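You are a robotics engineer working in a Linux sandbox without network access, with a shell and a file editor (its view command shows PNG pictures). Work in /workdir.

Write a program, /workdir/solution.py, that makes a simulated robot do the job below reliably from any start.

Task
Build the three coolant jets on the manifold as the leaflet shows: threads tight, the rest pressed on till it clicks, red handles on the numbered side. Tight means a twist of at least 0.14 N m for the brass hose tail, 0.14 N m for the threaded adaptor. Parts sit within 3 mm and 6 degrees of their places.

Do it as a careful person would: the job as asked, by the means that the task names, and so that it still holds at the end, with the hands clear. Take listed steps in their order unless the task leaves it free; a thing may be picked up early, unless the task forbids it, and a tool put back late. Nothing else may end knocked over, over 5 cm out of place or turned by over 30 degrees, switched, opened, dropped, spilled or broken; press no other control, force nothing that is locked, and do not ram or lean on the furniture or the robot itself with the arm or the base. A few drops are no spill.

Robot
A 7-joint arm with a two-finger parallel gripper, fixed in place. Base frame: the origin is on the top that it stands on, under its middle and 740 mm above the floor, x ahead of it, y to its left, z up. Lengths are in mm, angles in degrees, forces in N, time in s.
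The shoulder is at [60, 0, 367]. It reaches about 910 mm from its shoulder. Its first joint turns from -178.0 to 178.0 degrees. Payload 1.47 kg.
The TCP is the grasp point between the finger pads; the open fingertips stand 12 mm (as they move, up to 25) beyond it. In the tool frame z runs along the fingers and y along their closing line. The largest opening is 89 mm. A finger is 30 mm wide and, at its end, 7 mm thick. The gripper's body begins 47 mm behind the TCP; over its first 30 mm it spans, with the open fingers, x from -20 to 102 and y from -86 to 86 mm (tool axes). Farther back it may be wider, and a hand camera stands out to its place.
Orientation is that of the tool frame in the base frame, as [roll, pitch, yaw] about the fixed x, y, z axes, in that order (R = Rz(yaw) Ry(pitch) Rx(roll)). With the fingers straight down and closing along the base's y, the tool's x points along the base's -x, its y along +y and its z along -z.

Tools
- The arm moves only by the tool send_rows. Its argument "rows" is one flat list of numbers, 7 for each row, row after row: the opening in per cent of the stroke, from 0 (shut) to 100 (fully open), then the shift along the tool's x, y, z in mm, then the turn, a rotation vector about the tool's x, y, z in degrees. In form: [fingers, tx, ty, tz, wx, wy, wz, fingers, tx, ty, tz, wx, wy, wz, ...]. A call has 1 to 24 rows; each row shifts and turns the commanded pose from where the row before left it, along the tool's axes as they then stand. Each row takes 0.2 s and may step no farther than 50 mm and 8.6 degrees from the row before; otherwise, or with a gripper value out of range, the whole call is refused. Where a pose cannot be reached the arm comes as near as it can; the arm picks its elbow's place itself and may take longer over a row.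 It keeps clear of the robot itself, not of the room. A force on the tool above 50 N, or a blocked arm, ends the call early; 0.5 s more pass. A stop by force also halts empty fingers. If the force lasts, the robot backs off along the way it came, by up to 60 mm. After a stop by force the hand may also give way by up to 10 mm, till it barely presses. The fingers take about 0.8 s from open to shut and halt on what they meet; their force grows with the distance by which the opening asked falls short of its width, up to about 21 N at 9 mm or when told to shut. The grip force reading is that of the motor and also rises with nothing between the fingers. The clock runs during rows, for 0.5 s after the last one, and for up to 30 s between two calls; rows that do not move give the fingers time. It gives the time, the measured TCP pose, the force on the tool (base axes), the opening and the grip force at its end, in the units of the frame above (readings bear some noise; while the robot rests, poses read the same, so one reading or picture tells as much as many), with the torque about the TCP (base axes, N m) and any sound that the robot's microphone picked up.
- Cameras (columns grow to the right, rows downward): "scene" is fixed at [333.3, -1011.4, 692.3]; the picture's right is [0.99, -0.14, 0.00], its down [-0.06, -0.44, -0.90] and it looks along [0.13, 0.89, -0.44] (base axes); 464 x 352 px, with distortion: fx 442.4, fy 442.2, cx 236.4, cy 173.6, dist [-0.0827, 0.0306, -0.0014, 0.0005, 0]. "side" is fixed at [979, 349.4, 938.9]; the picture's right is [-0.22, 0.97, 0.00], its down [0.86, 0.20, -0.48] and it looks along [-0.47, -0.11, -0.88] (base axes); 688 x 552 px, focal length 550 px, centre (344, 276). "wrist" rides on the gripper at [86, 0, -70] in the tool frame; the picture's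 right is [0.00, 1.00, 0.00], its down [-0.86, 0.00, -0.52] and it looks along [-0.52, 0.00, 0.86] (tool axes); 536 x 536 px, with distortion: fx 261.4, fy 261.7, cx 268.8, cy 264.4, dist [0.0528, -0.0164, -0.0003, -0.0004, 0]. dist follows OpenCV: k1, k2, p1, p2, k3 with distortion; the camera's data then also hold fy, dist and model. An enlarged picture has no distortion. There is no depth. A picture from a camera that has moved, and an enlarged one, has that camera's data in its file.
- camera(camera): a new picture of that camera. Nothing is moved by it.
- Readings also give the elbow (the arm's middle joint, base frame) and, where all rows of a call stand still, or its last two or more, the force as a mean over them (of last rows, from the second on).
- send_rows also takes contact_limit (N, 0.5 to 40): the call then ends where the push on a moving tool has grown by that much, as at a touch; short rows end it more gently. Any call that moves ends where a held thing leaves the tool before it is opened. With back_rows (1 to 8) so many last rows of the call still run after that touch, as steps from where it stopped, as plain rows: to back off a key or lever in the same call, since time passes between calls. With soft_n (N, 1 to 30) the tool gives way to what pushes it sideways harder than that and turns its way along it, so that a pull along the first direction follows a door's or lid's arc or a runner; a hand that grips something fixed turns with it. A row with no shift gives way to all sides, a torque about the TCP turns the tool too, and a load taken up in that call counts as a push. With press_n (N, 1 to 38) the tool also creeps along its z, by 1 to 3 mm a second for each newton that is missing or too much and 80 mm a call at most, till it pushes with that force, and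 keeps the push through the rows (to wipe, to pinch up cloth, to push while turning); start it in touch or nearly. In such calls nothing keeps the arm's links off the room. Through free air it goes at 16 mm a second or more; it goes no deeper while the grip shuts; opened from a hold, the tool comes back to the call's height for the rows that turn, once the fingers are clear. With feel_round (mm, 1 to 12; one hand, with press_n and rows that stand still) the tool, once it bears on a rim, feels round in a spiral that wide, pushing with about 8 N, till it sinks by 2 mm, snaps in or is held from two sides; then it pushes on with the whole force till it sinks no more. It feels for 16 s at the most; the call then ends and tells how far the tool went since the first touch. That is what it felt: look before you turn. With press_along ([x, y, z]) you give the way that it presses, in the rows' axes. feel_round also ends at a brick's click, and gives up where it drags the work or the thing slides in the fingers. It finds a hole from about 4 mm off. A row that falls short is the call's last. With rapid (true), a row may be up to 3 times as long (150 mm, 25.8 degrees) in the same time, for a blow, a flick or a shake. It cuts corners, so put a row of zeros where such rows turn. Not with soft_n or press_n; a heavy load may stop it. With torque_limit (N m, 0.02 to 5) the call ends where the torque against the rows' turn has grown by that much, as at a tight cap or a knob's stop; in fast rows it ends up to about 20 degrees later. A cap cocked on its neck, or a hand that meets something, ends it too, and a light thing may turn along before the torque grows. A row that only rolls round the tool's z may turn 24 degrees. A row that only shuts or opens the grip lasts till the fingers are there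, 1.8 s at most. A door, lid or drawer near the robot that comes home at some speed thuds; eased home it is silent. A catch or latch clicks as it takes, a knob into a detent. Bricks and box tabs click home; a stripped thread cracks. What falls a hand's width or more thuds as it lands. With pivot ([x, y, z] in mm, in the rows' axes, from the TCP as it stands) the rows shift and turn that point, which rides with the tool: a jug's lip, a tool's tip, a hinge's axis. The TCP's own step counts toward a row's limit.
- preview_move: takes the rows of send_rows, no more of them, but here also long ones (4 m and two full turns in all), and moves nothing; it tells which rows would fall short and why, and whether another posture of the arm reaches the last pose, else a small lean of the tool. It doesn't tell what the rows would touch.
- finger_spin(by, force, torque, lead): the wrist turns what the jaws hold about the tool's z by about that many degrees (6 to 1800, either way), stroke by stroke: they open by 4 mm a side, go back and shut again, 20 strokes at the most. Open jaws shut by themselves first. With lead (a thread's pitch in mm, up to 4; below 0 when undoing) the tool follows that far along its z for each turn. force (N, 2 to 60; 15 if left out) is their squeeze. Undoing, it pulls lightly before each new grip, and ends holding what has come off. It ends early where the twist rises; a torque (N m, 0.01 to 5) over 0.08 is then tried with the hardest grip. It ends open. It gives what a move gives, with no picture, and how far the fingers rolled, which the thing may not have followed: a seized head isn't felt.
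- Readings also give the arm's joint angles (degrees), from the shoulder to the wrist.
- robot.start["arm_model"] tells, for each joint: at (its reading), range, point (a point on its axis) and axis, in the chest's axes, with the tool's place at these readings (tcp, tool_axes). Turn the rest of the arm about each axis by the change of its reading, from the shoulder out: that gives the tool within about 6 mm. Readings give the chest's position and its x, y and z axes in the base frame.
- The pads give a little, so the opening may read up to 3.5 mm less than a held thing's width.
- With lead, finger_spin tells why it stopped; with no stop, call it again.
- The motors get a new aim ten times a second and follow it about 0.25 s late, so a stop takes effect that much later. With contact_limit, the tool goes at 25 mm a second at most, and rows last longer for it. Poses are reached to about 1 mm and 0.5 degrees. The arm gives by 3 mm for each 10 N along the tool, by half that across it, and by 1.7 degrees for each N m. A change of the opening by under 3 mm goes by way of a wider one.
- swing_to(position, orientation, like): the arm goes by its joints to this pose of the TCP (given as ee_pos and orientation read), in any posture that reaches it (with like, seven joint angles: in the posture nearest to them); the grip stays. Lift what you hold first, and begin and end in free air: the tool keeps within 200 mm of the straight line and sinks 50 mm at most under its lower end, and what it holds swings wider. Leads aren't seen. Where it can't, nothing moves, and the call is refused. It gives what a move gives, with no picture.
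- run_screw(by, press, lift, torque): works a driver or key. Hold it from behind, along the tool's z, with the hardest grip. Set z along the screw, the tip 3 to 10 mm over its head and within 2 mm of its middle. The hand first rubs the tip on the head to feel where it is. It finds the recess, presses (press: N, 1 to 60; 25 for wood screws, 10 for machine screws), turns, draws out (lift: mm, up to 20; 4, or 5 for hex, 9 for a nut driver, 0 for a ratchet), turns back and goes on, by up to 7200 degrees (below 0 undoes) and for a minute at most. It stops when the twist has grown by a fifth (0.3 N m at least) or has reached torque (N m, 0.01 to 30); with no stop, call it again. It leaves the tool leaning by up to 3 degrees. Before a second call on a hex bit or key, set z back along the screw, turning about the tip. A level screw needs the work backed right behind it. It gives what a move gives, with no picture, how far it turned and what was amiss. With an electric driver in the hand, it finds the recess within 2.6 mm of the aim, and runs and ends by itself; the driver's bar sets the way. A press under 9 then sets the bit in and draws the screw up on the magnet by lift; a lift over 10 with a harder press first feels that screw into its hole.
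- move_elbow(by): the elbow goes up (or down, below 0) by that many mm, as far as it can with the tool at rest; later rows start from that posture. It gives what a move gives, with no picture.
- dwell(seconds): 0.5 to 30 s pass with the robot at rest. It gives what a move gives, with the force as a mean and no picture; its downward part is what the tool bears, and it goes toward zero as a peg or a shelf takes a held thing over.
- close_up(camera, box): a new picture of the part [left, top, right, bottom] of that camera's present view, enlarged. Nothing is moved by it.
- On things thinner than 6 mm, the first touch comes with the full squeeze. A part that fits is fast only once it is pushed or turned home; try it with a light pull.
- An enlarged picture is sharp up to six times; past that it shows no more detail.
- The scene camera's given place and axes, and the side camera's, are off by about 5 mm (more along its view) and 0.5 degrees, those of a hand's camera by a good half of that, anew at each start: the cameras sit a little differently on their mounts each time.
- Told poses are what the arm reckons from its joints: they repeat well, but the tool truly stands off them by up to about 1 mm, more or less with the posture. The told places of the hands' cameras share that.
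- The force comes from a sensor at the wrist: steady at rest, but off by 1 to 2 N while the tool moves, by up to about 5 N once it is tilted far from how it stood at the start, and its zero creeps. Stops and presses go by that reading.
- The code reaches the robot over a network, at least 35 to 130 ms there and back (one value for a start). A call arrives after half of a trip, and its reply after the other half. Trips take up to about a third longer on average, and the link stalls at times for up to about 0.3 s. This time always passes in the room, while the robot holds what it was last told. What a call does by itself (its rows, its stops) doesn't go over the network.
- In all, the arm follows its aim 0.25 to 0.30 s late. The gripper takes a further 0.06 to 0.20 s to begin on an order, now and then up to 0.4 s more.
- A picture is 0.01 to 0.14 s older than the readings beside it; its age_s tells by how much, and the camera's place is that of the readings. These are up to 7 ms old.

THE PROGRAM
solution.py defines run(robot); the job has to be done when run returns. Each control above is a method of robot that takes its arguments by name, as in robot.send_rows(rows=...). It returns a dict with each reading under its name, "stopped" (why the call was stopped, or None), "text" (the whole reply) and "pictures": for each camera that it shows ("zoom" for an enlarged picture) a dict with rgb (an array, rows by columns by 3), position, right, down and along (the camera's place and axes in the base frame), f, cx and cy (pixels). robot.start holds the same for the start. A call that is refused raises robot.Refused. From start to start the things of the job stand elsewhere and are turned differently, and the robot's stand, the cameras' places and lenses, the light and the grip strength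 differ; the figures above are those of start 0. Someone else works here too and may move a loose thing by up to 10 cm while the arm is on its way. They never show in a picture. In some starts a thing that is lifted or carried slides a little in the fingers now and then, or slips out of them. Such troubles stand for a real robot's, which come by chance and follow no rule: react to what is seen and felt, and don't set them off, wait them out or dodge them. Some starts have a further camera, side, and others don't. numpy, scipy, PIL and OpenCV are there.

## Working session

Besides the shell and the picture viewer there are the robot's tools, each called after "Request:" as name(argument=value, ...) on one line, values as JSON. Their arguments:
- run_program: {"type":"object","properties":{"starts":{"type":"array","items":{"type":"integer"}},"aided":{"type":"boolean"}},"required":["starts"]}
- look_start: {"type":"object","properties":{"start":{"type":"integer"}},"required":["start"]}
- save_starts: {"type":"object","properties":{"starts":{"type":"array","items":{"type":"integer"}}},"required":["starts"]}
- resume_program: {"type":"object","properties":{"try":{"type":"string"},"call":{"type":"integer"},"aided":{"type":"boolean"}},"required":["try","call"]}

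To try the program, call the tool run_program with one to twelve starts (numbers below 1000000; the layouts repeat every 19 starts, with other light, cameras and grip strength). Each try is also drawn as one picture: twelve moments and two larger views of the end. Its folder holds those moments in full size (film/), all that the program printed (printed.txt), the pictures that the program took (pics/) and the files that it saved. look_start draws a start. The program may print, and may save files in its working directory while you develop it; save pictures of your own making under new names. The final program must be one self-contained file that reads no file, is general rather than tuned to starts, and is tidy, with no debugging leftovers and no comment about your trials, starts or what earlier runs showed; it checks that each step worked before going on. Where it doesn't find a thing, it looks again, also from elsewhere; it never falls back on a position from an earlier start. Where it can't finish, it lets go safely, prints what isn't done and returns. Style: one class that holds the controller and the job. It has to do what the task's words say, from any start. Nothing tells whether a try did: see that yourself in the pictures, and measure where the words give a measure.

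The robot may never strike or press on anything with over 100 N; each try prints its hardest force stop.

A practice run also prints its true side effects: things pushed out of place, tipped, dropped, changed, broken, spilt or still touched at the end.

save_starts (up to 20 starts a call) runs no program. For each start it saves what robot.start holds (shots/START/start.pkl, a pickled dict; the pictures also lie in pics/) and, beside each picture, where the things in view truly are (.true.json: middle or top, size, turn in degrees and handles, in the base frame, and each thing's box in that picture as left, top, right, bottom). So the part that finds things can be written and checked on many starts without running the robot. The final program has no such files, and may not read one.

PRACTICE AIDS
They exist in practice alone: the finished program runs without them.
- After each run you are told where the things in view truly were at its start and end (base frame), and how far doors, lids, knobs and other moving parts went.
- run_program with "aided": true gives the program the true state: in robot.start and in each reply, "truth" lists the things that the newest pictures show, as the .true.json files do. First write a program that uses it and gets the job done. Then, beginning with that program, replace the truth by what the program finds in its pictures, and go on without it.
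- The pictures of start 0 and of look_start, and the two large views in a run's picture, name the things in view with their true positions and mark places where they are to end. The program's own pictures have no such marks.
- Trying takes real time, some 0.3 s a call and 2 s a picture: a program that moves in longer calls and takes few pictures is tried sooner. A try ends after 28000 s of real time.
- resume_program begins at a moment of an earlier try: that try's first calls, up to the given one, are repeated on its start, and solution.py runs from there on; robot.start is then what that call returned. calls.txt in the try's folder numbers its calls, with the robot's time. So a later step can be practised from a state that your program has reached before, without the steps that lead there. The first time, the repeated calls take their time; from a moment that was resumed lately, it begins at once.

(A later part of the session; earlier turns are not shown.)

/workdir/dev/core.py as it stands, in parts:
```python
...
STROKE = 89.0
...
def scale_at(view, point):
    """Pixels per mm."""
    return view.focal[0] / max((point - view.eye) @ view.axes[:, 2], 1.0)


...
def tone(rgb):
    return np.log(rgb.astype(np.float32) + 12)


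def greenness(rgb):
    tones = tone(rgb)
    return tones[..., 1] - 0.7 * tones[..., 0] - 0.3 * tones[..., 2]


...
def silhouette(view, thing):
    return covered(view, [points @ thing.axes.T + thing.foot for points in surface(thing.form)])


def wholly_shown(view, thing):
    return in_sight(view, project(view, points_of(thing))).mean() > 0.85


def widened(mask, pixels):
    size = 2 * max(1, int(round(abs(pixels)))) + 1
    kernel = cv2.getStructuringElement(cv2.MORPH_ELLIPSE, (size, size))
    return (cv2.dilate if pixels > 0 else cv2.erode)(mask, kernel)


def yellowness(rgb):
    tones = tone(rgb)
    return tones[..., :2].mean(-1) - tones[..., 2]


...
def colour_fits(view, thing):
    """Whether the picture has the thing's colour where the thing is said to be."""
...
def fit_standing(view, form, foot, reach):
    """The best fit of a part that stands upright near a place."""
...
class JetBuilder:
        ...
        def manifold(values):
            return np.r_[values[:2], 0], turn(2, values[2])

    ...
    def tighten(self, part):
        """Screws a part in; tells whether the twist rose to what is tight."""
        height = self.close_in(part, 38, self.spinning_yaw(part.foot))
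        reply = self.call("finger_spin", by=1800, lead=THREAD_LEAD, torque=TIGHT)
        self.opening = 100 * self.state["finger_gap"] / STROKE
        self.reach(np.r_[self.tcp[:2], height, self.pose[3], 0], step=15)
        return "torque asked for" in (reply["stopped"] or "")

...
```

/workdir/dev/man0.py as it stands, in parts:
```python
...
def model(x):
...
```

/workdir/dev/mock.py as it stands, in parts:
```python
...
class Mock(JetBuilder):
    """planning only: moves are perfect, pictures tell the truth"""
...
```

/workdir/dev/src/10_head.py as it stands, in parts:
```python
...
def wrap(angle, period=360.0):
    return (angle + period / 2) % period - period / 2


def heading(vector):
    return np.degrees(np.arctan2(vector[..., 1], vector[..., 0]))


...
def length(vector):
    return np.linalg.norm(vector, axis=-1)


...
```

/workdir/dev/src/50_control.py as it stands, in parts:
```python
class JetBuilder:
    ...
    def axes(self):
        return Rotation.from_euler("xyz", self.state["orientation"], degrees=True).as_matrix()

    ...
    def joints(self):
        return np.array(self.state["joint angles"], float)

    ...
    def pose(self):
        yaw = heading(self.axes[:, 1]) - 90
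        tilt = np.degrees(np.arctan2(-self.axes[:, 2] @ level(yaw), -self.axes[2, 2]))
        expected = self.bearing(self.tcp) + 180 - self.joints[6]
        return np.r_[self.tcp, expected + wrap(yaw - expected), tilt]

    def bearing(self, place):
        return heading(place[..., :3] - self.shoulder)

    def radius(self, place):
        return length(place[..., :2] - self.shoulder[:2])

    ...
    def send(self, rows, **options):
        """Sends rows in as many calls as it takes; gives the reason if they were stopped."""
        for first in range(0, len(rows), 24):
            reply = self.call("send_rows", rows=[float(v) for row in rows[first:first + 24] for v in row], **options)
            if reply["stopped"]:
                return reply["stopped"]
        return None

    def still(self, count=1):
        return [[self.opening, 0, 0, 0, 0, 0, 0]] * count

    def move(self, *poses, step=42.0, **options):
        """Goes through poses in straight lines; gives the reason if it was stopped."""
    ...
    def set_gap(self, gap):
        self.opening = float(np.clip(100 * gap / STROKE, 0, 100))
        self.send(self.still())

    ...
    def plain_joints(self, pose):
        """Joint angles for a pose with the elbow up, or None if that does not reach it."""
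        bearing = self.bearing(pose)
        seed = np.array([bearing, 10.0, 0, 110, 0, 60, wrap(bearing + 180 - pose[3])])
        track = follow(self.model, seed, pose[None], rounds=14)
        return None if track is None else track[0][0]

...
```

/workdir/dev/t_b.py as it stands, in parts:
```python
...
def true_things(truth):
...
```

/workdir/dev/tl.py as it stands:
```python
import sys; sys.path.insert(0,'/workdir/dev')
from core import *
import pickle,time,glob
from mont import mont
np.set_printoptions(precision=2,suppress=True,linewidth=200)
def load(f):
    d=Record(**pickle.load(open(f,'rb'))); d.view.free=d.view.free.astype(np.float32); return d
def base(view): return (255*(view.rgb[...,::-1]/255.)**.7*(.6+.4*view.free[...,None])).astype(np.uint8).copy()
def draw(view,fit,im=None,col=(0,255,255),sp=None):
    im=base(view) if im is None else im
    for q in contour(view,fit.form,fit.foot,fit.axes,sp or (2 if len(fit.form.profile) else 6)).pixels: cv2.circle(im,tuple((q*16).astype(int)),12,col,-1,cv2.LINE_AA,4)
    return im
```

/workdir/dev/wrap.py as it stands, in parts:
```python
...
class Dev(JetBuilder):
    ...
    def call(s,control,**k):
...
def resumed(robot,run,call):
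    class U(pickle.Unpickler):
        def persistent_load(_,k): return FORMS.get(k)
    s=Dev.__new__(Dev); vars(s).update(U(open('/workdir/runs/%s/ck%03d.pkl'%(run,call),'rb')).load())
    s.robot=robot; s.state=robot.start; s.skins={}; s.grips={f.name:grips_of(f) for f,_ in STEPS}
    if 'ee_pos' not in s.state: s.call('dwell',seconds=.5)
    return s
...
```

View /workdir/m1.png

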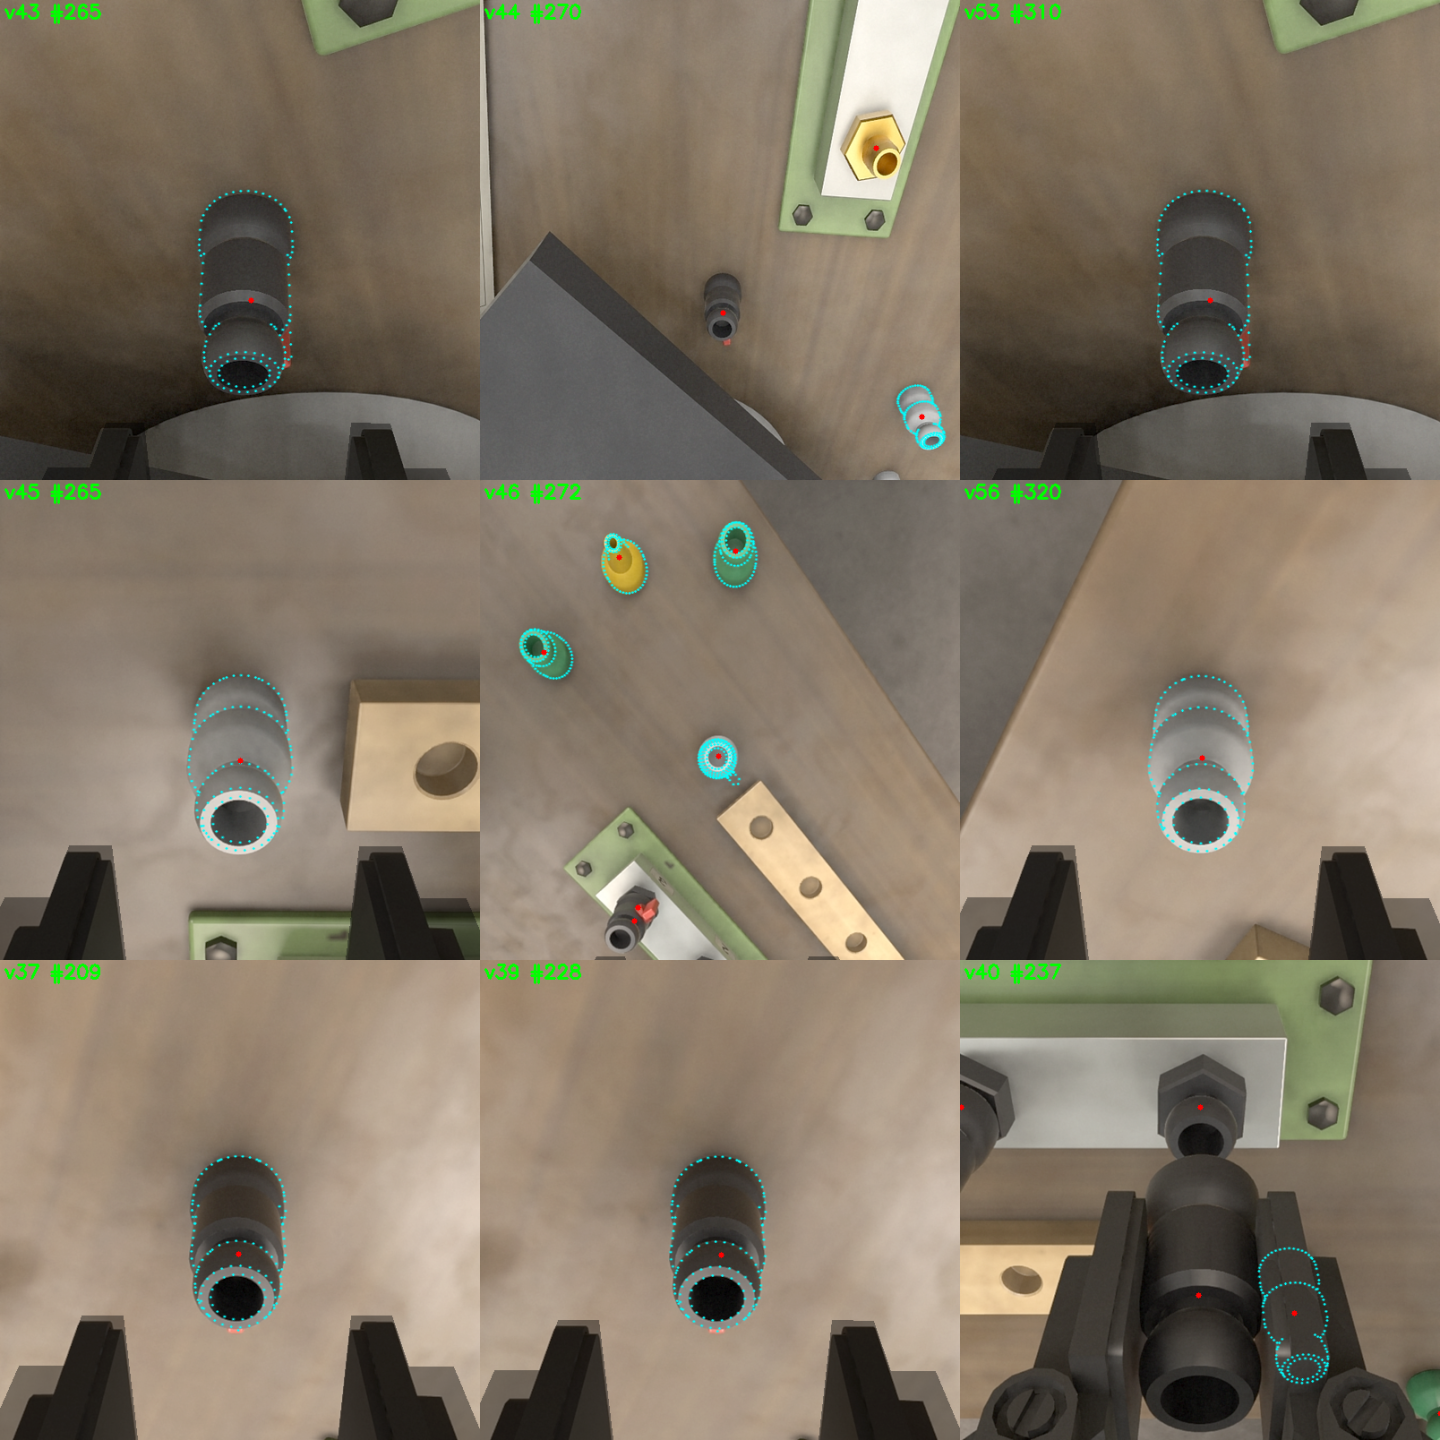

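```bash
cd /workdir/dev; grep -h -A1 "^    finger_spin" ../runs/016_start{49,50,51}/log.txt | grep -v "^--" | paste - - | sed 's/\[[0-9., -]*\] t/t/; s/finger_spin//; s/stopped: the //; s/at the wrist rose to the torque asked for//; s/  */ /g' | cut -c1-210
cat > t_k.py <<'E'
from t_b import *
for run,ns in (('016_start50',(43,45,53)),('016_start51',(45,47,49,53,56,58,60))):
  for n in ns:
    d=load('/workdir/runs/%s/v%03d.pkl'%(run,n)); v=d.view
    t=min(true_things(d.truth),key=lambda t:length(t.c-d.target)); out=[]
    for f in (VALVE,GREY):
        fit=fit_standing(v,f,t.foot,6); scale=scale_at(v,t.foot); mask=silhouette(v,fit)
        body=v.rgb[widened(mask,-scale)*v.free>0]; around=v.rgb[(widened(mask,12*scale)-widened(mask,3*scale))*v.free>0]
        out.append('%s %.2f %s light %.2f abs %.2f'%(f.name[-6:],fit.score,colour_fits(v,fit),np.median(tone(body).mean(1))-np.median(tone(around).mean(1)),np.median(tone(body).mean(1))))
    print(run,n,t.form.name[-6:],out)
E
python3 t_k.py
python3 - <<'E'
from mock import *
for n in range(19):
    s=Mock(n); print(n,[(int(s.radius(p.place)),int(s.plain_joints(np.r_[p.place[:2],65,s.bearing(p.place)+180,0])[5])) for p in s.ports],'J7 valve',[int(wrap(s.bearing(p.place)+90-heading(s.manifold.axes[:,0]))) for p in s.ports[1::2]])
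print(s.model.points.round(),s.model.tcp)
E
```

```text
 [ 20. 13. -29. 160. 40. 10. -99.] -> [ 12. 13. -24. 161. 32. 10. 24.] t 226.7	 #69 finger [340.4, -100.4, 67.0] [-0.2, -0.1, -0.3] 37.1 ['fingers rolled: 1077.0', 'strokes: 8', 'twist ']
 [-26. 18. 8. 150. -10. 13. -59.] -> [ 5. 19. -17. 149. 22. 15. 38.] t 338.5	 #96 finger [410.5, -101.1, 66.2] [0.0, 0.0, -0.6] 37.1 ['fingers rolled: 1067.0', 'strokes: 8', 'twist ']
 [-19. 25. 5. 136. -6. 20. -60.] -> [ 6. 26. -17. 135. 21. 21. 41.] t 445.4	 #120 finger [480.3, -101.0, 66.7] [-0.2, 0.1, -0.5] 36.8 ['fingers rolled: 1057.0', 'strokes: 8', 'twist ']
 [-20. 33. 7. 120. -9. 27. -55.] -> [ 5. 34. -15. 120. 19. 28. 43.] t 582.3	 #160 finger [550.5, -101.2, 66.0] [-0.1, 0.2, -0.3] 36.8 ['fingers rolled: 1057.0', 'strokes: 8', 'twist ']
 [ 23. 6. 5. 171. -13. 3. -60.] -> [ 63. 6. -22. 170. 29. 4. 78.] t 216.9	 #96 finger [275.3, 133.9, 71.0] [0.2, 0.5, 0.8] 24.1 ['force on the tool passed its limit at 50 N (the readings are from after the stop
 [ 44. 7. -6. 170. 22. 3. -97.] -> [ 95. 12. -46. 167. 60. 10. 126.] t 240.4	 #105 finger [274.6, 133.3, 69.4] [-0.6, -0.5, 3.0] 24.1 ['force on the tool passed its limit at 50 N (the readings are from after th
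 [ 46. 7. -7. 170. 21. 3. -87.] -> [ 98. 9. -52. 168. 50. 10. 123.] t 265.2	 #114 finger [275.6, 133.7, 74.9] [0.1, -0.8, 2.4] 12.9 ['force on the tool passed its limit at 50 N (the readings are from after the 
 [ 44. 7. -8. 171. 14. 2. -93.] -> [ 90. 10. -43. 167. 54. 8. 99.] t 289.2	 #123 finger [275.8, 135.0, 70.3] [-1.5, -0.4, 4.8] 23.5 ['force on the tool passed its limit at 50 N (the readings are from after the 
 [ 38. 8. -2. 170. 14. 2. -53.] -> [ 70. 10. -25. 167. 51. 5. 88.] t 321.9	 #132 finger [275.6, 133.9, 65.2] [-0.2, 0.2, 0.0] 37.2 ['fingers rolled: 203.0', 'strokes: 3', 'twist ']
 [ 22. 14. 9. 158. -14. 9. -55.] -> [ 44. 14. -6. 157. 13. 10. 59.] t 479.0	 #178 finger [324.9, 183.9, 63.0] [-0.2, 0.1, -0.3] 37.5 ['fingers rolled: 1068.0', 'strokes: 8', 'twist ']
 [ 23. 21. 11. 144. -13. 16. -54.] -> [ 43. 21. -5. 144. 7. 15. 50.] t 583.9	 #202 finger [374.8, 233.3, 65.0] [-0.1, -0.1, -0.2] 37.2 ['fingers rolled: 1067.0', 'strokes: 8', 'twist ']
 [ 19. 29. 17. 129. -20. 24. -49.] -> [ 43. 28. -5. 130. 3. 22. 54.] t 688.6	 #227 finger [424.2, 282.8, 66.0] [-0.4, 0.0, -0.2] 37.2 ['fingers rolled: 1058.0', 'strokes: 8', 'twist ']
 [-73. 30. 0. 125. -1. 25. -69.] -> [-42. 36. -29. 123. 33. 29. 27.] t 178.7	 #54 finger [200.7, -459.8, 63.2] [-0.3, 0.1, -0.1] 37.6 ['fingers rolled: 1068.0', 'strokes: 8', 'twist ']
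 [-81. 23. 9. 140. -10. 18. -59.] -> [-38. 27. -28. 138. 35. 22. 28.] t 285.4	 #80 finger [200.3, -390.1, 65.0] [0.1, 0.0, 0.0] 37.2 ['fingers rolled: 1068.0', 'strokes: 8', 'twist ']
 [-73. 16. 5. 153. -5. 12. -59.] -> [-32. 20. -27. 150. 40. 16. 24.] t 436.0	 #125 finger [200.3, -319.1, 63.4] [-0.1, -0.1, -0.1] 37.6 ['fingers rolled: 1068.0', 'strokes: 8', 'twist ']
 [-66. 9. 3. 165. -4. 6. -54.] -> [-24. 13. -26. 162. 41. 10. 32.] t 540.9	 #151 finger [200.2, -249.9, 64.0] [0.1, -0.1, -0.5] 37.6 ['fingers rolled: 1058.0', 'strokes: 8', 'twist ']
016_start50 43  valve [' valve 0.67 True light -0.42 abs 3.73', ' piece 0.53 False light -0.44 abs 3.73']
016_start50 45  valve [' valve 0.67 True light -0.42 abs 3.70', ' piece 0.53 False light -0.44 abs 3.70']
016_start50 53  valve [' valve 0.69 True light -0.42 abs 3.82', ' piece 0.54 False light -0.43 abs 3.82']
016_start51 45  piece [' valve 0.52 True light -0.20 abs 4.63', ' piece 0.82 False light -0.23 abs 4.60']
016_start51 47  piece [' valve 0.55 True light -0.21 abs 4.61', ' piece 0.84 False light -0.24 abs 4.58']
016_start51 49  piece [' valve 0.54 True light -0.21 abs 4.61', ' piece 0.83 False light -0.24 abs 4.58']
016_start51 53  piece [' valve 0.43 False light 0.05 abs 4.64', ' piece 0.76 True light 0.06 abs 4.65']
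016_start51 56  piece [' valve 0.43 True light -0.21 abs 4.65', ' piece 0.78 False light -0.22 abs 4.66']
016_start51 58  piece [' valve 0.43 True light -0.22 abs 4.63', ' piece 0.79 False light -0.23 abs 4.64']
016_start51 60  piece [' valve 0.43 True light -0.20 abs 4.60', ' piece 0.80 True light -0.22 abs 4.62']
0 [(304, 6), (373, 13), (442, 20), (512, 27)] J7 valve [81, 83]
1 [(335, 9), (399, 15), (465, 22), (532, 30)] J7 valve [68, 73]
2 [(342, 10), (402, 16), (464, 22), (529, 29)] J7 valve [61, 68]
3 [(353, 11), (412, 16), (475, 23), (539, 30)] J7 valve [60, 68]
4 [(274, 3), (335, 9), (399, 15), (464, 22)] J7 valve [63, 71]
5 [(340, 10), (397, 15), (458, 21), (521, 28)] J7 valve [57, 66]
6 [(282, 4), (349, 10), (417, 17), (485, 24)] J7 valve [74, 79]
7 [(347, 10), (408, 16), (471, 23), (536, 30)] J7 valve [62, 69]
8 [(337, 9), (400, 15), (465, 22), (532, 29)] J7 valve [67, 72]
9 [(355, 11), (414, 17), (476, 23), (541, 31)] J7 valve [60, 67]
10 [(351, 11), (407, 16), (468, 22), (530, 29)] J7 valve [56, 65]
11 [(297, 5), (364, 12), (432, 18), (501, 26)] J7 valve [75, 79]
12 [(252, 1), (321, 8), (390, 14), (460, 21)] J7 valve [80, 83]
13 [(480, 24), (414, 16), (349, 10), (287, 4)] J7 valve [-69, -59]
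14 [(344, 10), (401, 15), (462, 22), (525, 29)] J7 valve [58, 66]
15 [(298, 5), (364, 12), (432, 18), (500, 26)] J7 valve [73, 78]
16 [(352, 11), (410, 16), (471, 23), (534, 30)] J7 valve [58, 66]
17 [(280, 4), (350, 10), (420, 17), (490, 25)] J7 valve [90, 90]
18 [(306, 6), (372, 13), (440, 19), (508, 27)] J7 valve [73, 78]
[[  60.    0.    0.]
 [  60.    0.    0.]
 [ -65. -148.  220.]
 [ -19. -150.  245.]
 [ 320.  -56.  231.]
 [ 320.  -56.  231.]
 [ 390.  -28.  134.]] [389.9 -28.2 -15.7]
```

```bash
cd /workdir; sed -n 90,97p runs/016_start50/calls.txt; cat > solution.py <<'E'
import sys
sys.path.insert(0,'/workdir/dev')
from wrap import *
def run(robot):
    s=resumed(robot,'016_start50',39)
    print(s.joints,s.pose,s.state['elbow'])
    for k in range(6):
        if abs(s.joints[5])<16:
            r=s.call('move_elbow',by=-15); print('elbow',s.joints,s.pose,s.state['elbow'],s.state['time'],r['text'].split('\n')[-1][:100])
        p=s.pose
        r=s.call('finger_spin',by=280,lead=1.3,torque=.21); print('spin',s.joints,s.pose,s.state['time'],s.state['finger_gap'],r['stopped'],[l for l in r['text'].split('\n') if l.startswith(('fingers r','strokes'))])
        if r['stopped'] and 'asked' in r['stopped']: break
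        s.opening=100*s.state['finger_gap']/STROKE
E
```

```text
90 203.3 s send_rows
91 203.4 s close_up
92 205.0 s send_rows
93 205.0 s preview_move
94 206.4 s send_rows
95 209.7 s send_rows
96 216.9 s finger_spin
97 218.7 s send_rows
```

Request:
resume_program(try="016_start50", call=95, aided=true)

```text
start 50: the program ran to its end; ended at 291 s after 12 calls; force stops 4, the hardest at 50 N; side effects: none; picture: runs/017_start50/film.png
truly, at the start (base frame, mm): brass hose tail middle [518.0, 160.0, 23.0], turned 59.0 degrees; threaded adaptor middle [598.0, 241.0, 18.0], turned -107.0 degrees; threaded adaptor middle [470.0, 284.0, 24.0], turned -133.0 degrees; threaded adaptor middle [246.0, 35.0, 18.0], turned -176.0 degrees; coolant valve middle [157.0, 109.0, 25.0], turned -33.0 degrees; coolant valve middle [303.0, -45.0, 25.0], turned 125.0 degrees; coolant valve middle [201.0, 182.0, 25.0], turned 111.0 degrees; long grey hose piece middle [150.0, -140.0, 26.0], turned -17.0 degrees; long grey hose piece middle [216.0, -62.0, 26.0], turned 31.0 degrees; long grey hose piece middle [341.0, -7.0, 26.0], turned -71.0 degrees; short green hose piece middle [534.0, 258.0, 16.0], turned -46.0 degrees; short green hose piece middle [420.0, 523.0, 16.0], turned 20.0 degrees; short green hose piece middle [717.0, 391.0, 16.0], turned -12.0 degrees; yellow nozzle middle [619.0, 331.0, 19.0], turned -71.0 degrees; yellow nozzle middle [445.0, 46.0, 19.0], turned 65.0 degrees; yellow nozzle middle [529.0, 348.0, 19.0], turned -145.0 degrees
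truly, at the end (base frame, mm): brass hose tail middle [276.0, 134.0, 51.0], turned -17.0 degrees; threaded adaptor middle [598.0, 241.0, 18.0], turned -107.0 degrees; threaded adaptor middle [470.0, 284.0, 24.0], turned -133.0 degrees; threaded adaptor middle [246.0, 35.0, 18.0], turned -176.0 degrees; coolant valve middle [157.0, 109.0, 25.0], turned -33.0 degrees; coolant valve middle [303.0, -45.0, 25.0], turned 125.0 degrees; coolant valve middle [201.0, 182.0, 25.0], turned 111.0 degrees; long grey hose piece middle [150.0, -140.0, 26.0], turned -17.0 degrees; long grey hose piece middle [216.0, -62.0, 26.0], turned 31.0 degrees; long grey hose piece middle [341.0, -7.0, 26.0], turned -71.0 degrees; short green hose piece middle [534.0, 258.0, 16.0], turned -46.0 degrees; short green hose piece middle [420.0, 523.0, 16.0], turned 20.0 degrees; short green hose piece middle [717.0, 391.0, 16.0], turned -12.0 degrees; yellow nozzle middle [619.0, 331.0, 19.0], turned -71.0 degrees; yellow nozzle middle [445.0, 46.0, 19.0], turned 65.0 degrees; yellow nozzle middle [529.0, 348.0, 19.0], turned -145.0 degrees
[ 23.    6.4   5.2 170.7 -12.7   3.1 -60. ] [275.8 134.5  67.6 280.8  -0.1] [135.9, 37.1, 651.9]
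elbow [-35.2  14.7  50.1 165.1 -65.5  12.4 -22. ] [275.6 134.9  67.5 280.9  -0.1] [171.0, -28.9, 642.0] 212.3 chest axes: [[1.0, 0.0, 0.0], [0.0, 1.0, 0.0], [0.0, 0.0, 1.0]]
spin [-26.    4.8  48.9 170.6 -29.    6.9  44.9] [274.6 134.3  78.1 186.7  -0. ] 218.3 12.9 the force on the tool passed its limit at 50 N (the readings are from after the stop); the commanded pose is now the measured one ['fingers rolled: 83.0', 'strokes: 2']
elbow [-50.6  13.7  66.  166.9 -59.5  14.4  66.7] [274.7 134.4  78.2 186.8   0. ] [154.0, -39.1, 646.8] 219.7 stops so far: 1, the hardest at 50 N
spin [-36.6   8.6  55.4 168.4 -46.3   9.8  99.5] [274.8 135.1  76.7 144.8  -0.1] 224.2 12.3 the force on the tool passed its limit at 50 N (the readings are from after the stop); the commanded pose is now the measured one ['fingers rolled: 40.0', 'strokes: 1']
elbow [-51.1  16.1  66.2 166.  -63.6  16.5 111.9] [274.8 135.1  76.8 145.    0. ] [161.1, -49.0, 643.0] 225.4 stops so far: 2, the hardest at 50 N
spin [-42.   10.9  59.6 167.3 -52.9  12.  139.5] [275.  135.7  76.7 109.8   0.2] 229.3 12.3 the force on the tool passed its limit at 50 N (the readings are from after the stop); the commanded pose is now the measured one ['fingers rolled: 30.0', 'strokes: 1']
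elbow [-53.9  19.1  68.5 165.2 -67.4  19.6 149.9] [275.  135.8  76.8 109.9   0.3] [167.0, -62.9, 637.9] 230.4 stops so far: 3, the hardest at 50 N
spin [-37.4   8.6  56.9 168.2 -43.1  10.8  52.2] [275.4 134.4  77.  189.7  -0.8] 255.7 19.6 None ['fingers rolled: 280.0', 'strokes: 3']
elbow [-51.9  16.5  67.1 165.7 -61.8  17.5  65.5] [275.3 134.4  77.1 189.7  -0.7] [161.8, -50.9, 642.0] 256.9 stops so far: 3, the hardest at 50 N
spin [-40.3   3.9  65.3 170.4 -21.    9.4 128.7] [276.1 133.7  82.2  97.1   0.1] 263.0 12.9 the force on the tool passed its limit at 50 N (the readings are from after the stop); the commanded pose is now the measured one ['fingers rolled: 80.0', 'strokes: 2']
elbow [-57.   14.6  72.9 166.9 -57.2  16.7 154.1] [275.9 133.7  82.3  97.4   0.2] [150.2, -46.8, 647.0] 264.4 stops so far: 4, the hardest at 50 N
spin [-48.8   8.9  67.7 168.8 -42.7  11.4  64. ] [275.2 134.7  81.3 176.8  -0.8] 290.7 19.6 None ['fingers rolled: 280.0', 'strokes: 3']
```

```bash
cd /workdir; cat > solution.py <<'E'
import sys
sys.path.insert(0,'/workdir/dev')
from wrap import *
def run(robot):
    s=resumed(robot,'016_start50',39); s.commanded=s.tcp,s.axes; home=s.pose
    def show(w,st=None): print(w,s.joints.round(),s.pose,s.state['time'],s.state['finger_gap'],s.state['ft_force'],s.state['ft_torque'][2],st and st[:70])
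    for k,(rate,opt) in enumerate([(4,dict(contact_limit=12)),(8,dict(contact_limit=12)),(8,{}),(16,dict(contact_limit=12)),(16,{}),(8,dict(soft_n=5)),(24,{})]):
        s.set_gap(0)
        n=round(120/rate)
        st=s.send([[0,0,0,1.3*rate/360,0,0,120/n]]*n,**opt); show('roll %d %s'%(rate,opt),st)
        s.set_gap(38); s.commanded=s.tcp,s.axes
        back=np.ceil((home[3]-s.pose[3]-10)/60)*60
        home[2]-=0.4
        s.move(np.r_[home[:3],s.pose[3]+back,0]); show('   back')
E
```

```text
(no output)
```

Request:
resume_program(try="016_start50", call=95, aided=true)

```text
start 50: the program ran to its end; ended at 286 s after 29 calls; force stops 0; side effects: none; picture: runs/018_start50/film.png
truly, at the start (base frame, mm): brass hose tail middle [518.0, 160.0, 23.0], turned 59.0 degrees; threaded adaptor middle [598.0, 241.0, 18.0], turned -107.0 degrees; threaded adaptor middle [470.0, 284.0, 24.0], turned -133.0 degrees; threaded adaptor middle [246.0, 35.0, 18.0], turned -176.0 degrees; coolant valve middle [157.0, 109.0, 25.0], turned -33.0 degrees; coolant valve middle [303.0, -45.0, 25.0], turned 125.0 degrees; coolant valve middle [201.0, 182.0, 25.0], turned 111.0 degrees; long grey hose piece middle [150.0, -140.0, 26.0], turned -17.0 degrees; long grey hose piece middle [216.0, -62.0, 26.0], turned 31.0 degrees; long grey hose piece middle [341.0, -7.0, 26.0], turned -71.0 degrees; short green hose piece middle [534.0, 258.0, 16.0], turned -46.0 degrees; short green hose piece middle [420.0, 523.0, 16.0], turned 20.0 degrees; short green hose piece middle [717.0, 391.0, 16.0], turned -12.0 degrees; yellow nozzle middle [619.0, 331.0, 19.0], turned -71.0 degrees; yellow nozzle middle [445.0, 46.0, 19.0], turned 65.0 degrees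; yellow nozzle middle [529.0, 348.0, 19.0], turned -145.0 degrees
truly, at the end (base frame, mm): brass hose tail middle [276.0, 134.0, 50.0], turned -109.0 degrees; threaded adaptor middle [598.0, 241.0, 18.0], turned -107.0 degrees; threaded adaptor middle [470.0, 284.0, 24.0], turned -133.0 degrees; threaded adaptor middle [246.0, 35.0, 18.0], turned -176.0 degrees; coolant valve middle [157.0, 109.0, 25.0], turned -33.0 degrees; coolant valve middle [303.0, -45.0, 25.0], turned 125.0 degrees; coolant valve middle [201.0, 182.0, 25.0], turned 111.0 degrees; long grey hose piece middle [150.0, -140.0, 26.0], turned -17.0 degrees; long grey hose piece middle [216.0, -62.0, 26.0], turned 31.0 degrees; long grey hose piece middle [341.0, -7.0, 26.0], turned -71.0 degrees; short green hose piece middle [534.0, 258.0, 16.0], turned -46.0 degrees; short green hose piece middle [420.0, 523.0, 16.0], turned 20.0 degrees; short green hose piece middle [717.0, 391.0, 16.0], turned -12.0 degrees; yellow nozzle middle [619.0, 331.0, 19.0], turned -71.0 degrees; yellow nozzle middle [445.0, 46.0, 19.0], turned 65.0 degrees; yellow nozzle middle [529.0, 348.0, 19.0], turned -145.0 degrees
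roll 4 {'contact_limit': 12} [ 49.   7. -10. 170.  23.   3.  35.] [275.5 134.2  67.2 160.7  -0. ] 219.1 24.4 [-0.4, 0.0, 2.0] 0.01 None
   back [ 21.   6.   6. 171. -16.   3. -57.] [275.5 134.4  67.5 280.5  -0.1] 224.9 37.5 [0.0, 0.0, 0.4] 0.0 None
roll 8 {'contact_limit': 12} [ 46.   7.  -9. 170.  19.   3.  38.] [275.6 134.3  66.9 160.5  -0.1] 229.7 24.4 [0.0, 0.8, -0.2] -0.03 None
   back [ 19.   7.   7. 170. -20.   3. -55.] [275.2 135.1  67.  280.6   0. ] 235.7 37.5 [-0.2, 0.1, -0.2] 0.0 None
roll 8 {} [ 48.   7.  -9. 170.  22.   2.  36.] [276.  134.   66.6 160.4   0.4] 240.5 24.4 [3.2, -1.2, -0.1] 0.02 None
   back [ 21.   6.   6. 171. -18.   2. -56.] [275.3 134.3  67.4 280.6   0. ] 246.5 37.5 [-0.1, 0.1, 0.0] 0.0 None
roll 16 {'contact_limit': 12} [ 48.   7. -11. 170.  18.   3.  39.] [275.6 134.2  67.  160.6   0.2] 249.9 24.4 [-1.6, -0.3, 6.9] 0.02 None
   back [ 16.   7.  10. 171. -21.   2. -55.] [275.2 134.7  67.  280.8   0.3] 256.3 38.4 [0.1, 0.0, -0.1] 0.01 None
roll 16 {} [ 42.   7.  -5. 171.  20.   2.  38.] [276.3 133.9  66.4 160.6   0.1] 259.7 24.4 [0.8, -1.2, 5.8] 0.02 None
   back [ 16.   7.  10. 170. -21.   4. -54.] [276.3 134.3  65.9 281.   -0.3] 266.1 38.4 [0.0, -0.2, 0.0] 0.01 None
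roll 8 {'soft_n': 5} [ 42.   7.  -6. 170.  15.   3.  40.] [275.6 134.1  65.4 161.   -0.2] 271.2 24.4 [0.8, 1.1, 0.3] 0.02 None
   back [ 16.   7.   9. 170. -25.   3. -51.] [275.5 134.6  65.6 281.2  -0.2] 277.2 38.4 [-0.1, -0.1, 0.2] 0.0 None
roll 24 {} [ 41.   7.  -5. 170.  13.   3.  42.] [275.9 134.   65.2 160.7   0. ] 280.0 24.4 [0.8, 0.6, 0.2] 0.02 None
   back [ 14.   8.   9. 170. -29.   2. -49.] [275.4 134.6  65.6 281.2   0.1] 286.0 38.4 [0.0, 0.0, 0.0] 0.0 None
```

```bash
cd /workdir; cat > solution.py <<'E'
import sys
sys.path.insert(0,'/workdir/dev')
from wrap import *
def run(robot):
    s=resumed(robot,'016_start50',39); s.commanded=s.tcp,s.axes; home=s.pose
    def show(w,st=None): print(w,s.pose,s.state['time'],s.state['finger_gap'],s.state['ft_force'],s.state['ft_torque'][2],st and st[:150])
    op=100*38/89
    for k in range(7):
        st=s.send([[0,0,0,0,0,0,0]]+[[0,0,0,1.3*24/360,0,0,24]]*5+s.still(0)+[[op,0,0,0,0,0,0]]+[[op,0,0,0,0,0,-24]]*5,torque_limit=.08); show('stroke',st)
        if st: return
    s.set_gap(0)
    s.send([[0,0,0,1.3*24/360,0,0,24]]*5,torque_limit=.08); show('960')
    s.set_gap(38); s.send([[op,0,0,0,0,0,-24]]*5); s.set_gap(0)
    for k in range(30):
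        st=s.send([[0,0,0,0,0,0,3]]*2); print(960+6*(k+1),s.pose[3].round(1),s.state['ft_torque'][2],s.state['finger_gap'],s.heard,end=' | ')
        if abs(s.state['ft_torque'][2])>.33: break
E
```

```text
(no output)
```

Request:
resume_program(try="016_start50", call=95, aided=true)

```text
start 50: the program ran to its end; ended at 269 s after 35 calls; force stops 0; side effects: jet tail is still touched; picture: runs/019_start50/film.png
truly, at the start (base frame, mm): brass hose tail middle [518.0, 160.0, 23.0], turned 59.0 degrees; threaded adaptor middle [598.0, 241.0, 18.0], turned -107.0 degrees; threaded adaptor middle [470.0, 284.0, 24.0], turned -133.0 degrees; threaded adaptor middle [246.0, 35.0, 18.0], turned -176.0 degrees; coolant valve middle [157.0, 109.0, 25.0], turned -33.0 degrees; coolant valve middle [303.0, -45.0, 25.0], turned 125.0 degrees; coolant valve middle [201.0, 182.0, 25.0], turned 111.0 degrees; long grey hose piece middle [150.0, -140.0, 26.0], turned -17.0 degrees; long grey hose piece middle [216.0, -62.0, 26.0], turned 31.0 degrees; long grey hose piece middle [341.0, -7.0, 26.0], turned -71.0 degrees; short green hose piece middle [534.0, 258.0, 16.0], turned -46.0 degrees; short green hose piece middle [420.0, 523.0, 16.0], turned 20.0 degrees; short green hose piece middle [717.0, 391.0, 16.0], turned -12.0 degrees; yellow nozzle middle [619.0, 331.0, 19.0], turned -71.0 degrees; yellow nozzle middle [445.0, 46.0, 19.0], turned 65.0 degrees; yellow nozzle middle [529.0, 348.0, 19.0], turned -145.0 degrees
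truly, at the end (base frame, mm): brass hose tail middle [276.0, 134.0, 49.0], turned -5.0 degrees; threaded adaptor middle [598.0, 241.0, 18.0], turned -107.0 degrees; threaded adaptor middle [470.0, 284.0, 24.0], turned -133.0 degrees; threaded adaptor middle [246.0, 35.0, 18.0], turned -176.0 degrees; coolant valve middle [157.0, 109.0, 25.0], turned -33.0 degrees; coolant valve middle [303.0, -45.0, 25.0], turned 125.0 degrees; coolant valve middle [201.0, 182.0, 25.0], turned 111.0 degrees; long grey hose piece middle [150.0, -140.0, 26.0], turned -17.0 degrees; long grey hose piece middle [216.0, -62.0, 26.0], turned 31.0 degrees; long grey hose piece middle [341.0, -7.0, 26.0], turned -71.0 degrees; short green hose piece middle [534.0, 258.0, 16.0], turned -46.0 degrees; short green hose piece middle [420.0, 523.0, 16.0], turned 20.0 degrees; short green hose piece middle [717.0, 391.0, 16.0], turned -12.0 degrees; yellow nozzle middle [619.0, 331.0, 19.0], turned -71.0 degrees; yellow nozzle middle [445.0, 46.0, 19.0], turned 65.0 degrees; yellow nozzle middle [529.0, 348.0, 19.0], turned -145.0 degrees
stroke [275.7 134.3  66.9 280.8   0.2] 214.6 37.5 [-0.4, -0.2, 0.3] 0.01 None
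stroke [275.4 134.6  66.7 280.8   0. ] 218.4 37.5 [-0.3, 0.0, 0.0] 0.0 None
stroke [275.2 134.2  65.7 281.    0.1] 222.0 38.4 [-0.1, 0.0, 0.0] 0.0 None
stroke [275.5 134.6  65.6 280.8  -0. ] 225.8 37.5 [0.1, -0.2, 0.0] -0.02 None
stroke [274.9 134.4  65.2 281.1   0.2] 230.0 38.4 [0.1, 0.0, 0.3] 0.0 None
stroke [275.4 134.3  64.3 280.9   0. ] 234.3 37.5 [0.0, 0.0, 0.3] -0.01 None
stroke [275.5 134.3  64.3 281.   -0. ] 237.9 37.5 [-0.1, -0.1, 0.1] 0.0 None
960 [275.7 134.   63.8 160.4   0.1] 240.7 24.9 [0.1, 0.0, 0.5] -0.02 None
966 274.5 0.02 24.9  | 972 268.8 0.02 24.9  | 978 262.6 0.03 24.9  | 984 256.4 0.01 24.9  | 990 250.8 0.03 24.9  | 996 244.5 0.01 24.9  | 1002 238.7 0.02 24.9  | 1008 232.4 0.03 24.9  | 1014 226.7 0.03 24.9  | 1020 220.4 0.02 24.9  | 1026 214.6 0.03 24.9  | 1032 208.4 0.01 24.9  | 1038 202.4 0.02 24.9  | 1044 196.8 0.02 24.9  | 1050 190.5 -0.01 24.9  | 1056 184.8 0.01 24.9  | 1062 178.5 0.01 24.9  | 1068 172.8 0.03 24.9  | 1074 166.8 0.06 24.9  | 1080 161.0 0.11 24.9  | 1086 154.7 0.21 24.9  | 1092 149.0 0.23 24.9  | 1098 143.4 0.46 24.9  |
```

```bash
cd /workdir/dev
cat > t_l.py <<'E'
from t_b import *
S={}
fs=sorted(glob.glob('/workdir/runs/011_*/v0*.pkl')+glob.glob('/workdir/runs/01[46]_*/v0*.pkl'))
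for f in fs:
    d=load(f); v=d.view
    if d.held or d.manifold is None or not d.truth: continue
    for t in true_things(d.truth):
        if t.axes is None or t.form.colour not in('grey','black') or t.foot[2]>10: continue
        if (t.foot-v.eye)@v.axes[:,2]<40 or not wholly_shown(v,t): continue
        fit=fit_standing(v,t.form,t.foot,3)
        if fit.score<.55: continue
        scale=scale_at(v,t.foot); mask=silhouette(v,fit)
        body=v.rgb[widened(mask,-scale)*v.free>0]; around=v.rgb[(widened(mask,12*scale)-widened(mask,3*scale))*v.free>0]
        b=tone(body).mean(1); a=np.median(tone(around).mean(1))
        S.setdefault((t.form.colour,d.half<70),[]).append((np.median(b)-a,np.median(b),np.percentile(b,85)-a,np.median(yellowness(body)),np.median(greenness(body)),fit.score))
for k,a in sorted(S.items()): print(k,len(a)); print(np.percentile(a,[0,2,50,98,100],axis=0).T.round(2))
E
python3 t_l.py
```

```text
('black', False) 223
[[-1.07 -0.87 -0.49 -0.26 -0.23]
 [ 3.61  3.66  4.02  4.52  4.63]
 [-0.47 -0.32 -0.05  0.19  0.26]
 [-0.01 -0.    0.06  0.2   0.23]
 [-0.1  -0.08 -0.03  0.    0.01]
 [ 0.56  0.6   0.73  0.81  0.83]]
('black', True) 44
[[-1.17 -1.15 -0.61 -0.42 -0.41]
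 [ 3.24  3.35  3.75  4.11  4.15]
 [-0.7  -0.66 -0.17  0.08  0.11]
 [-0.02 -0.    0.07  0.16  0.17]
 [-0.05 -0.05 -0.02 -0.01 -0.01]
 [ 0.62  0.63  0.79  0.87  0.88]]
('grey', False) 113
[[-0.09 -0.01  0.42  0.59  0.63]
 [ 4.54  4.68  4.98  5.39  5.47]
 [ 0.3   0.36  0.68  0.87  0.91]
 [-0.04 -0.04  0.02  0.16  0.17]
 [-0.06 -0.06 -0.01  0.02  0.02]
 [ 0.6   0.63  0.79  0.87  0.87]]
('grey', True) 22
[[-0.35 -0.31  0.    0.54  0.56]
 [ 4.46  4.49  4.65  5.13  5.14]
 [-0.08 -0.08  0.36  0.69  0.71]
 [ 0.02  0.02  0.06  0.1   0.1 ]
 [-0.02 -0.02 -0.    0.01  0.01]
 [ 0.71  0.71  0.78  0.84  0.84]]
```

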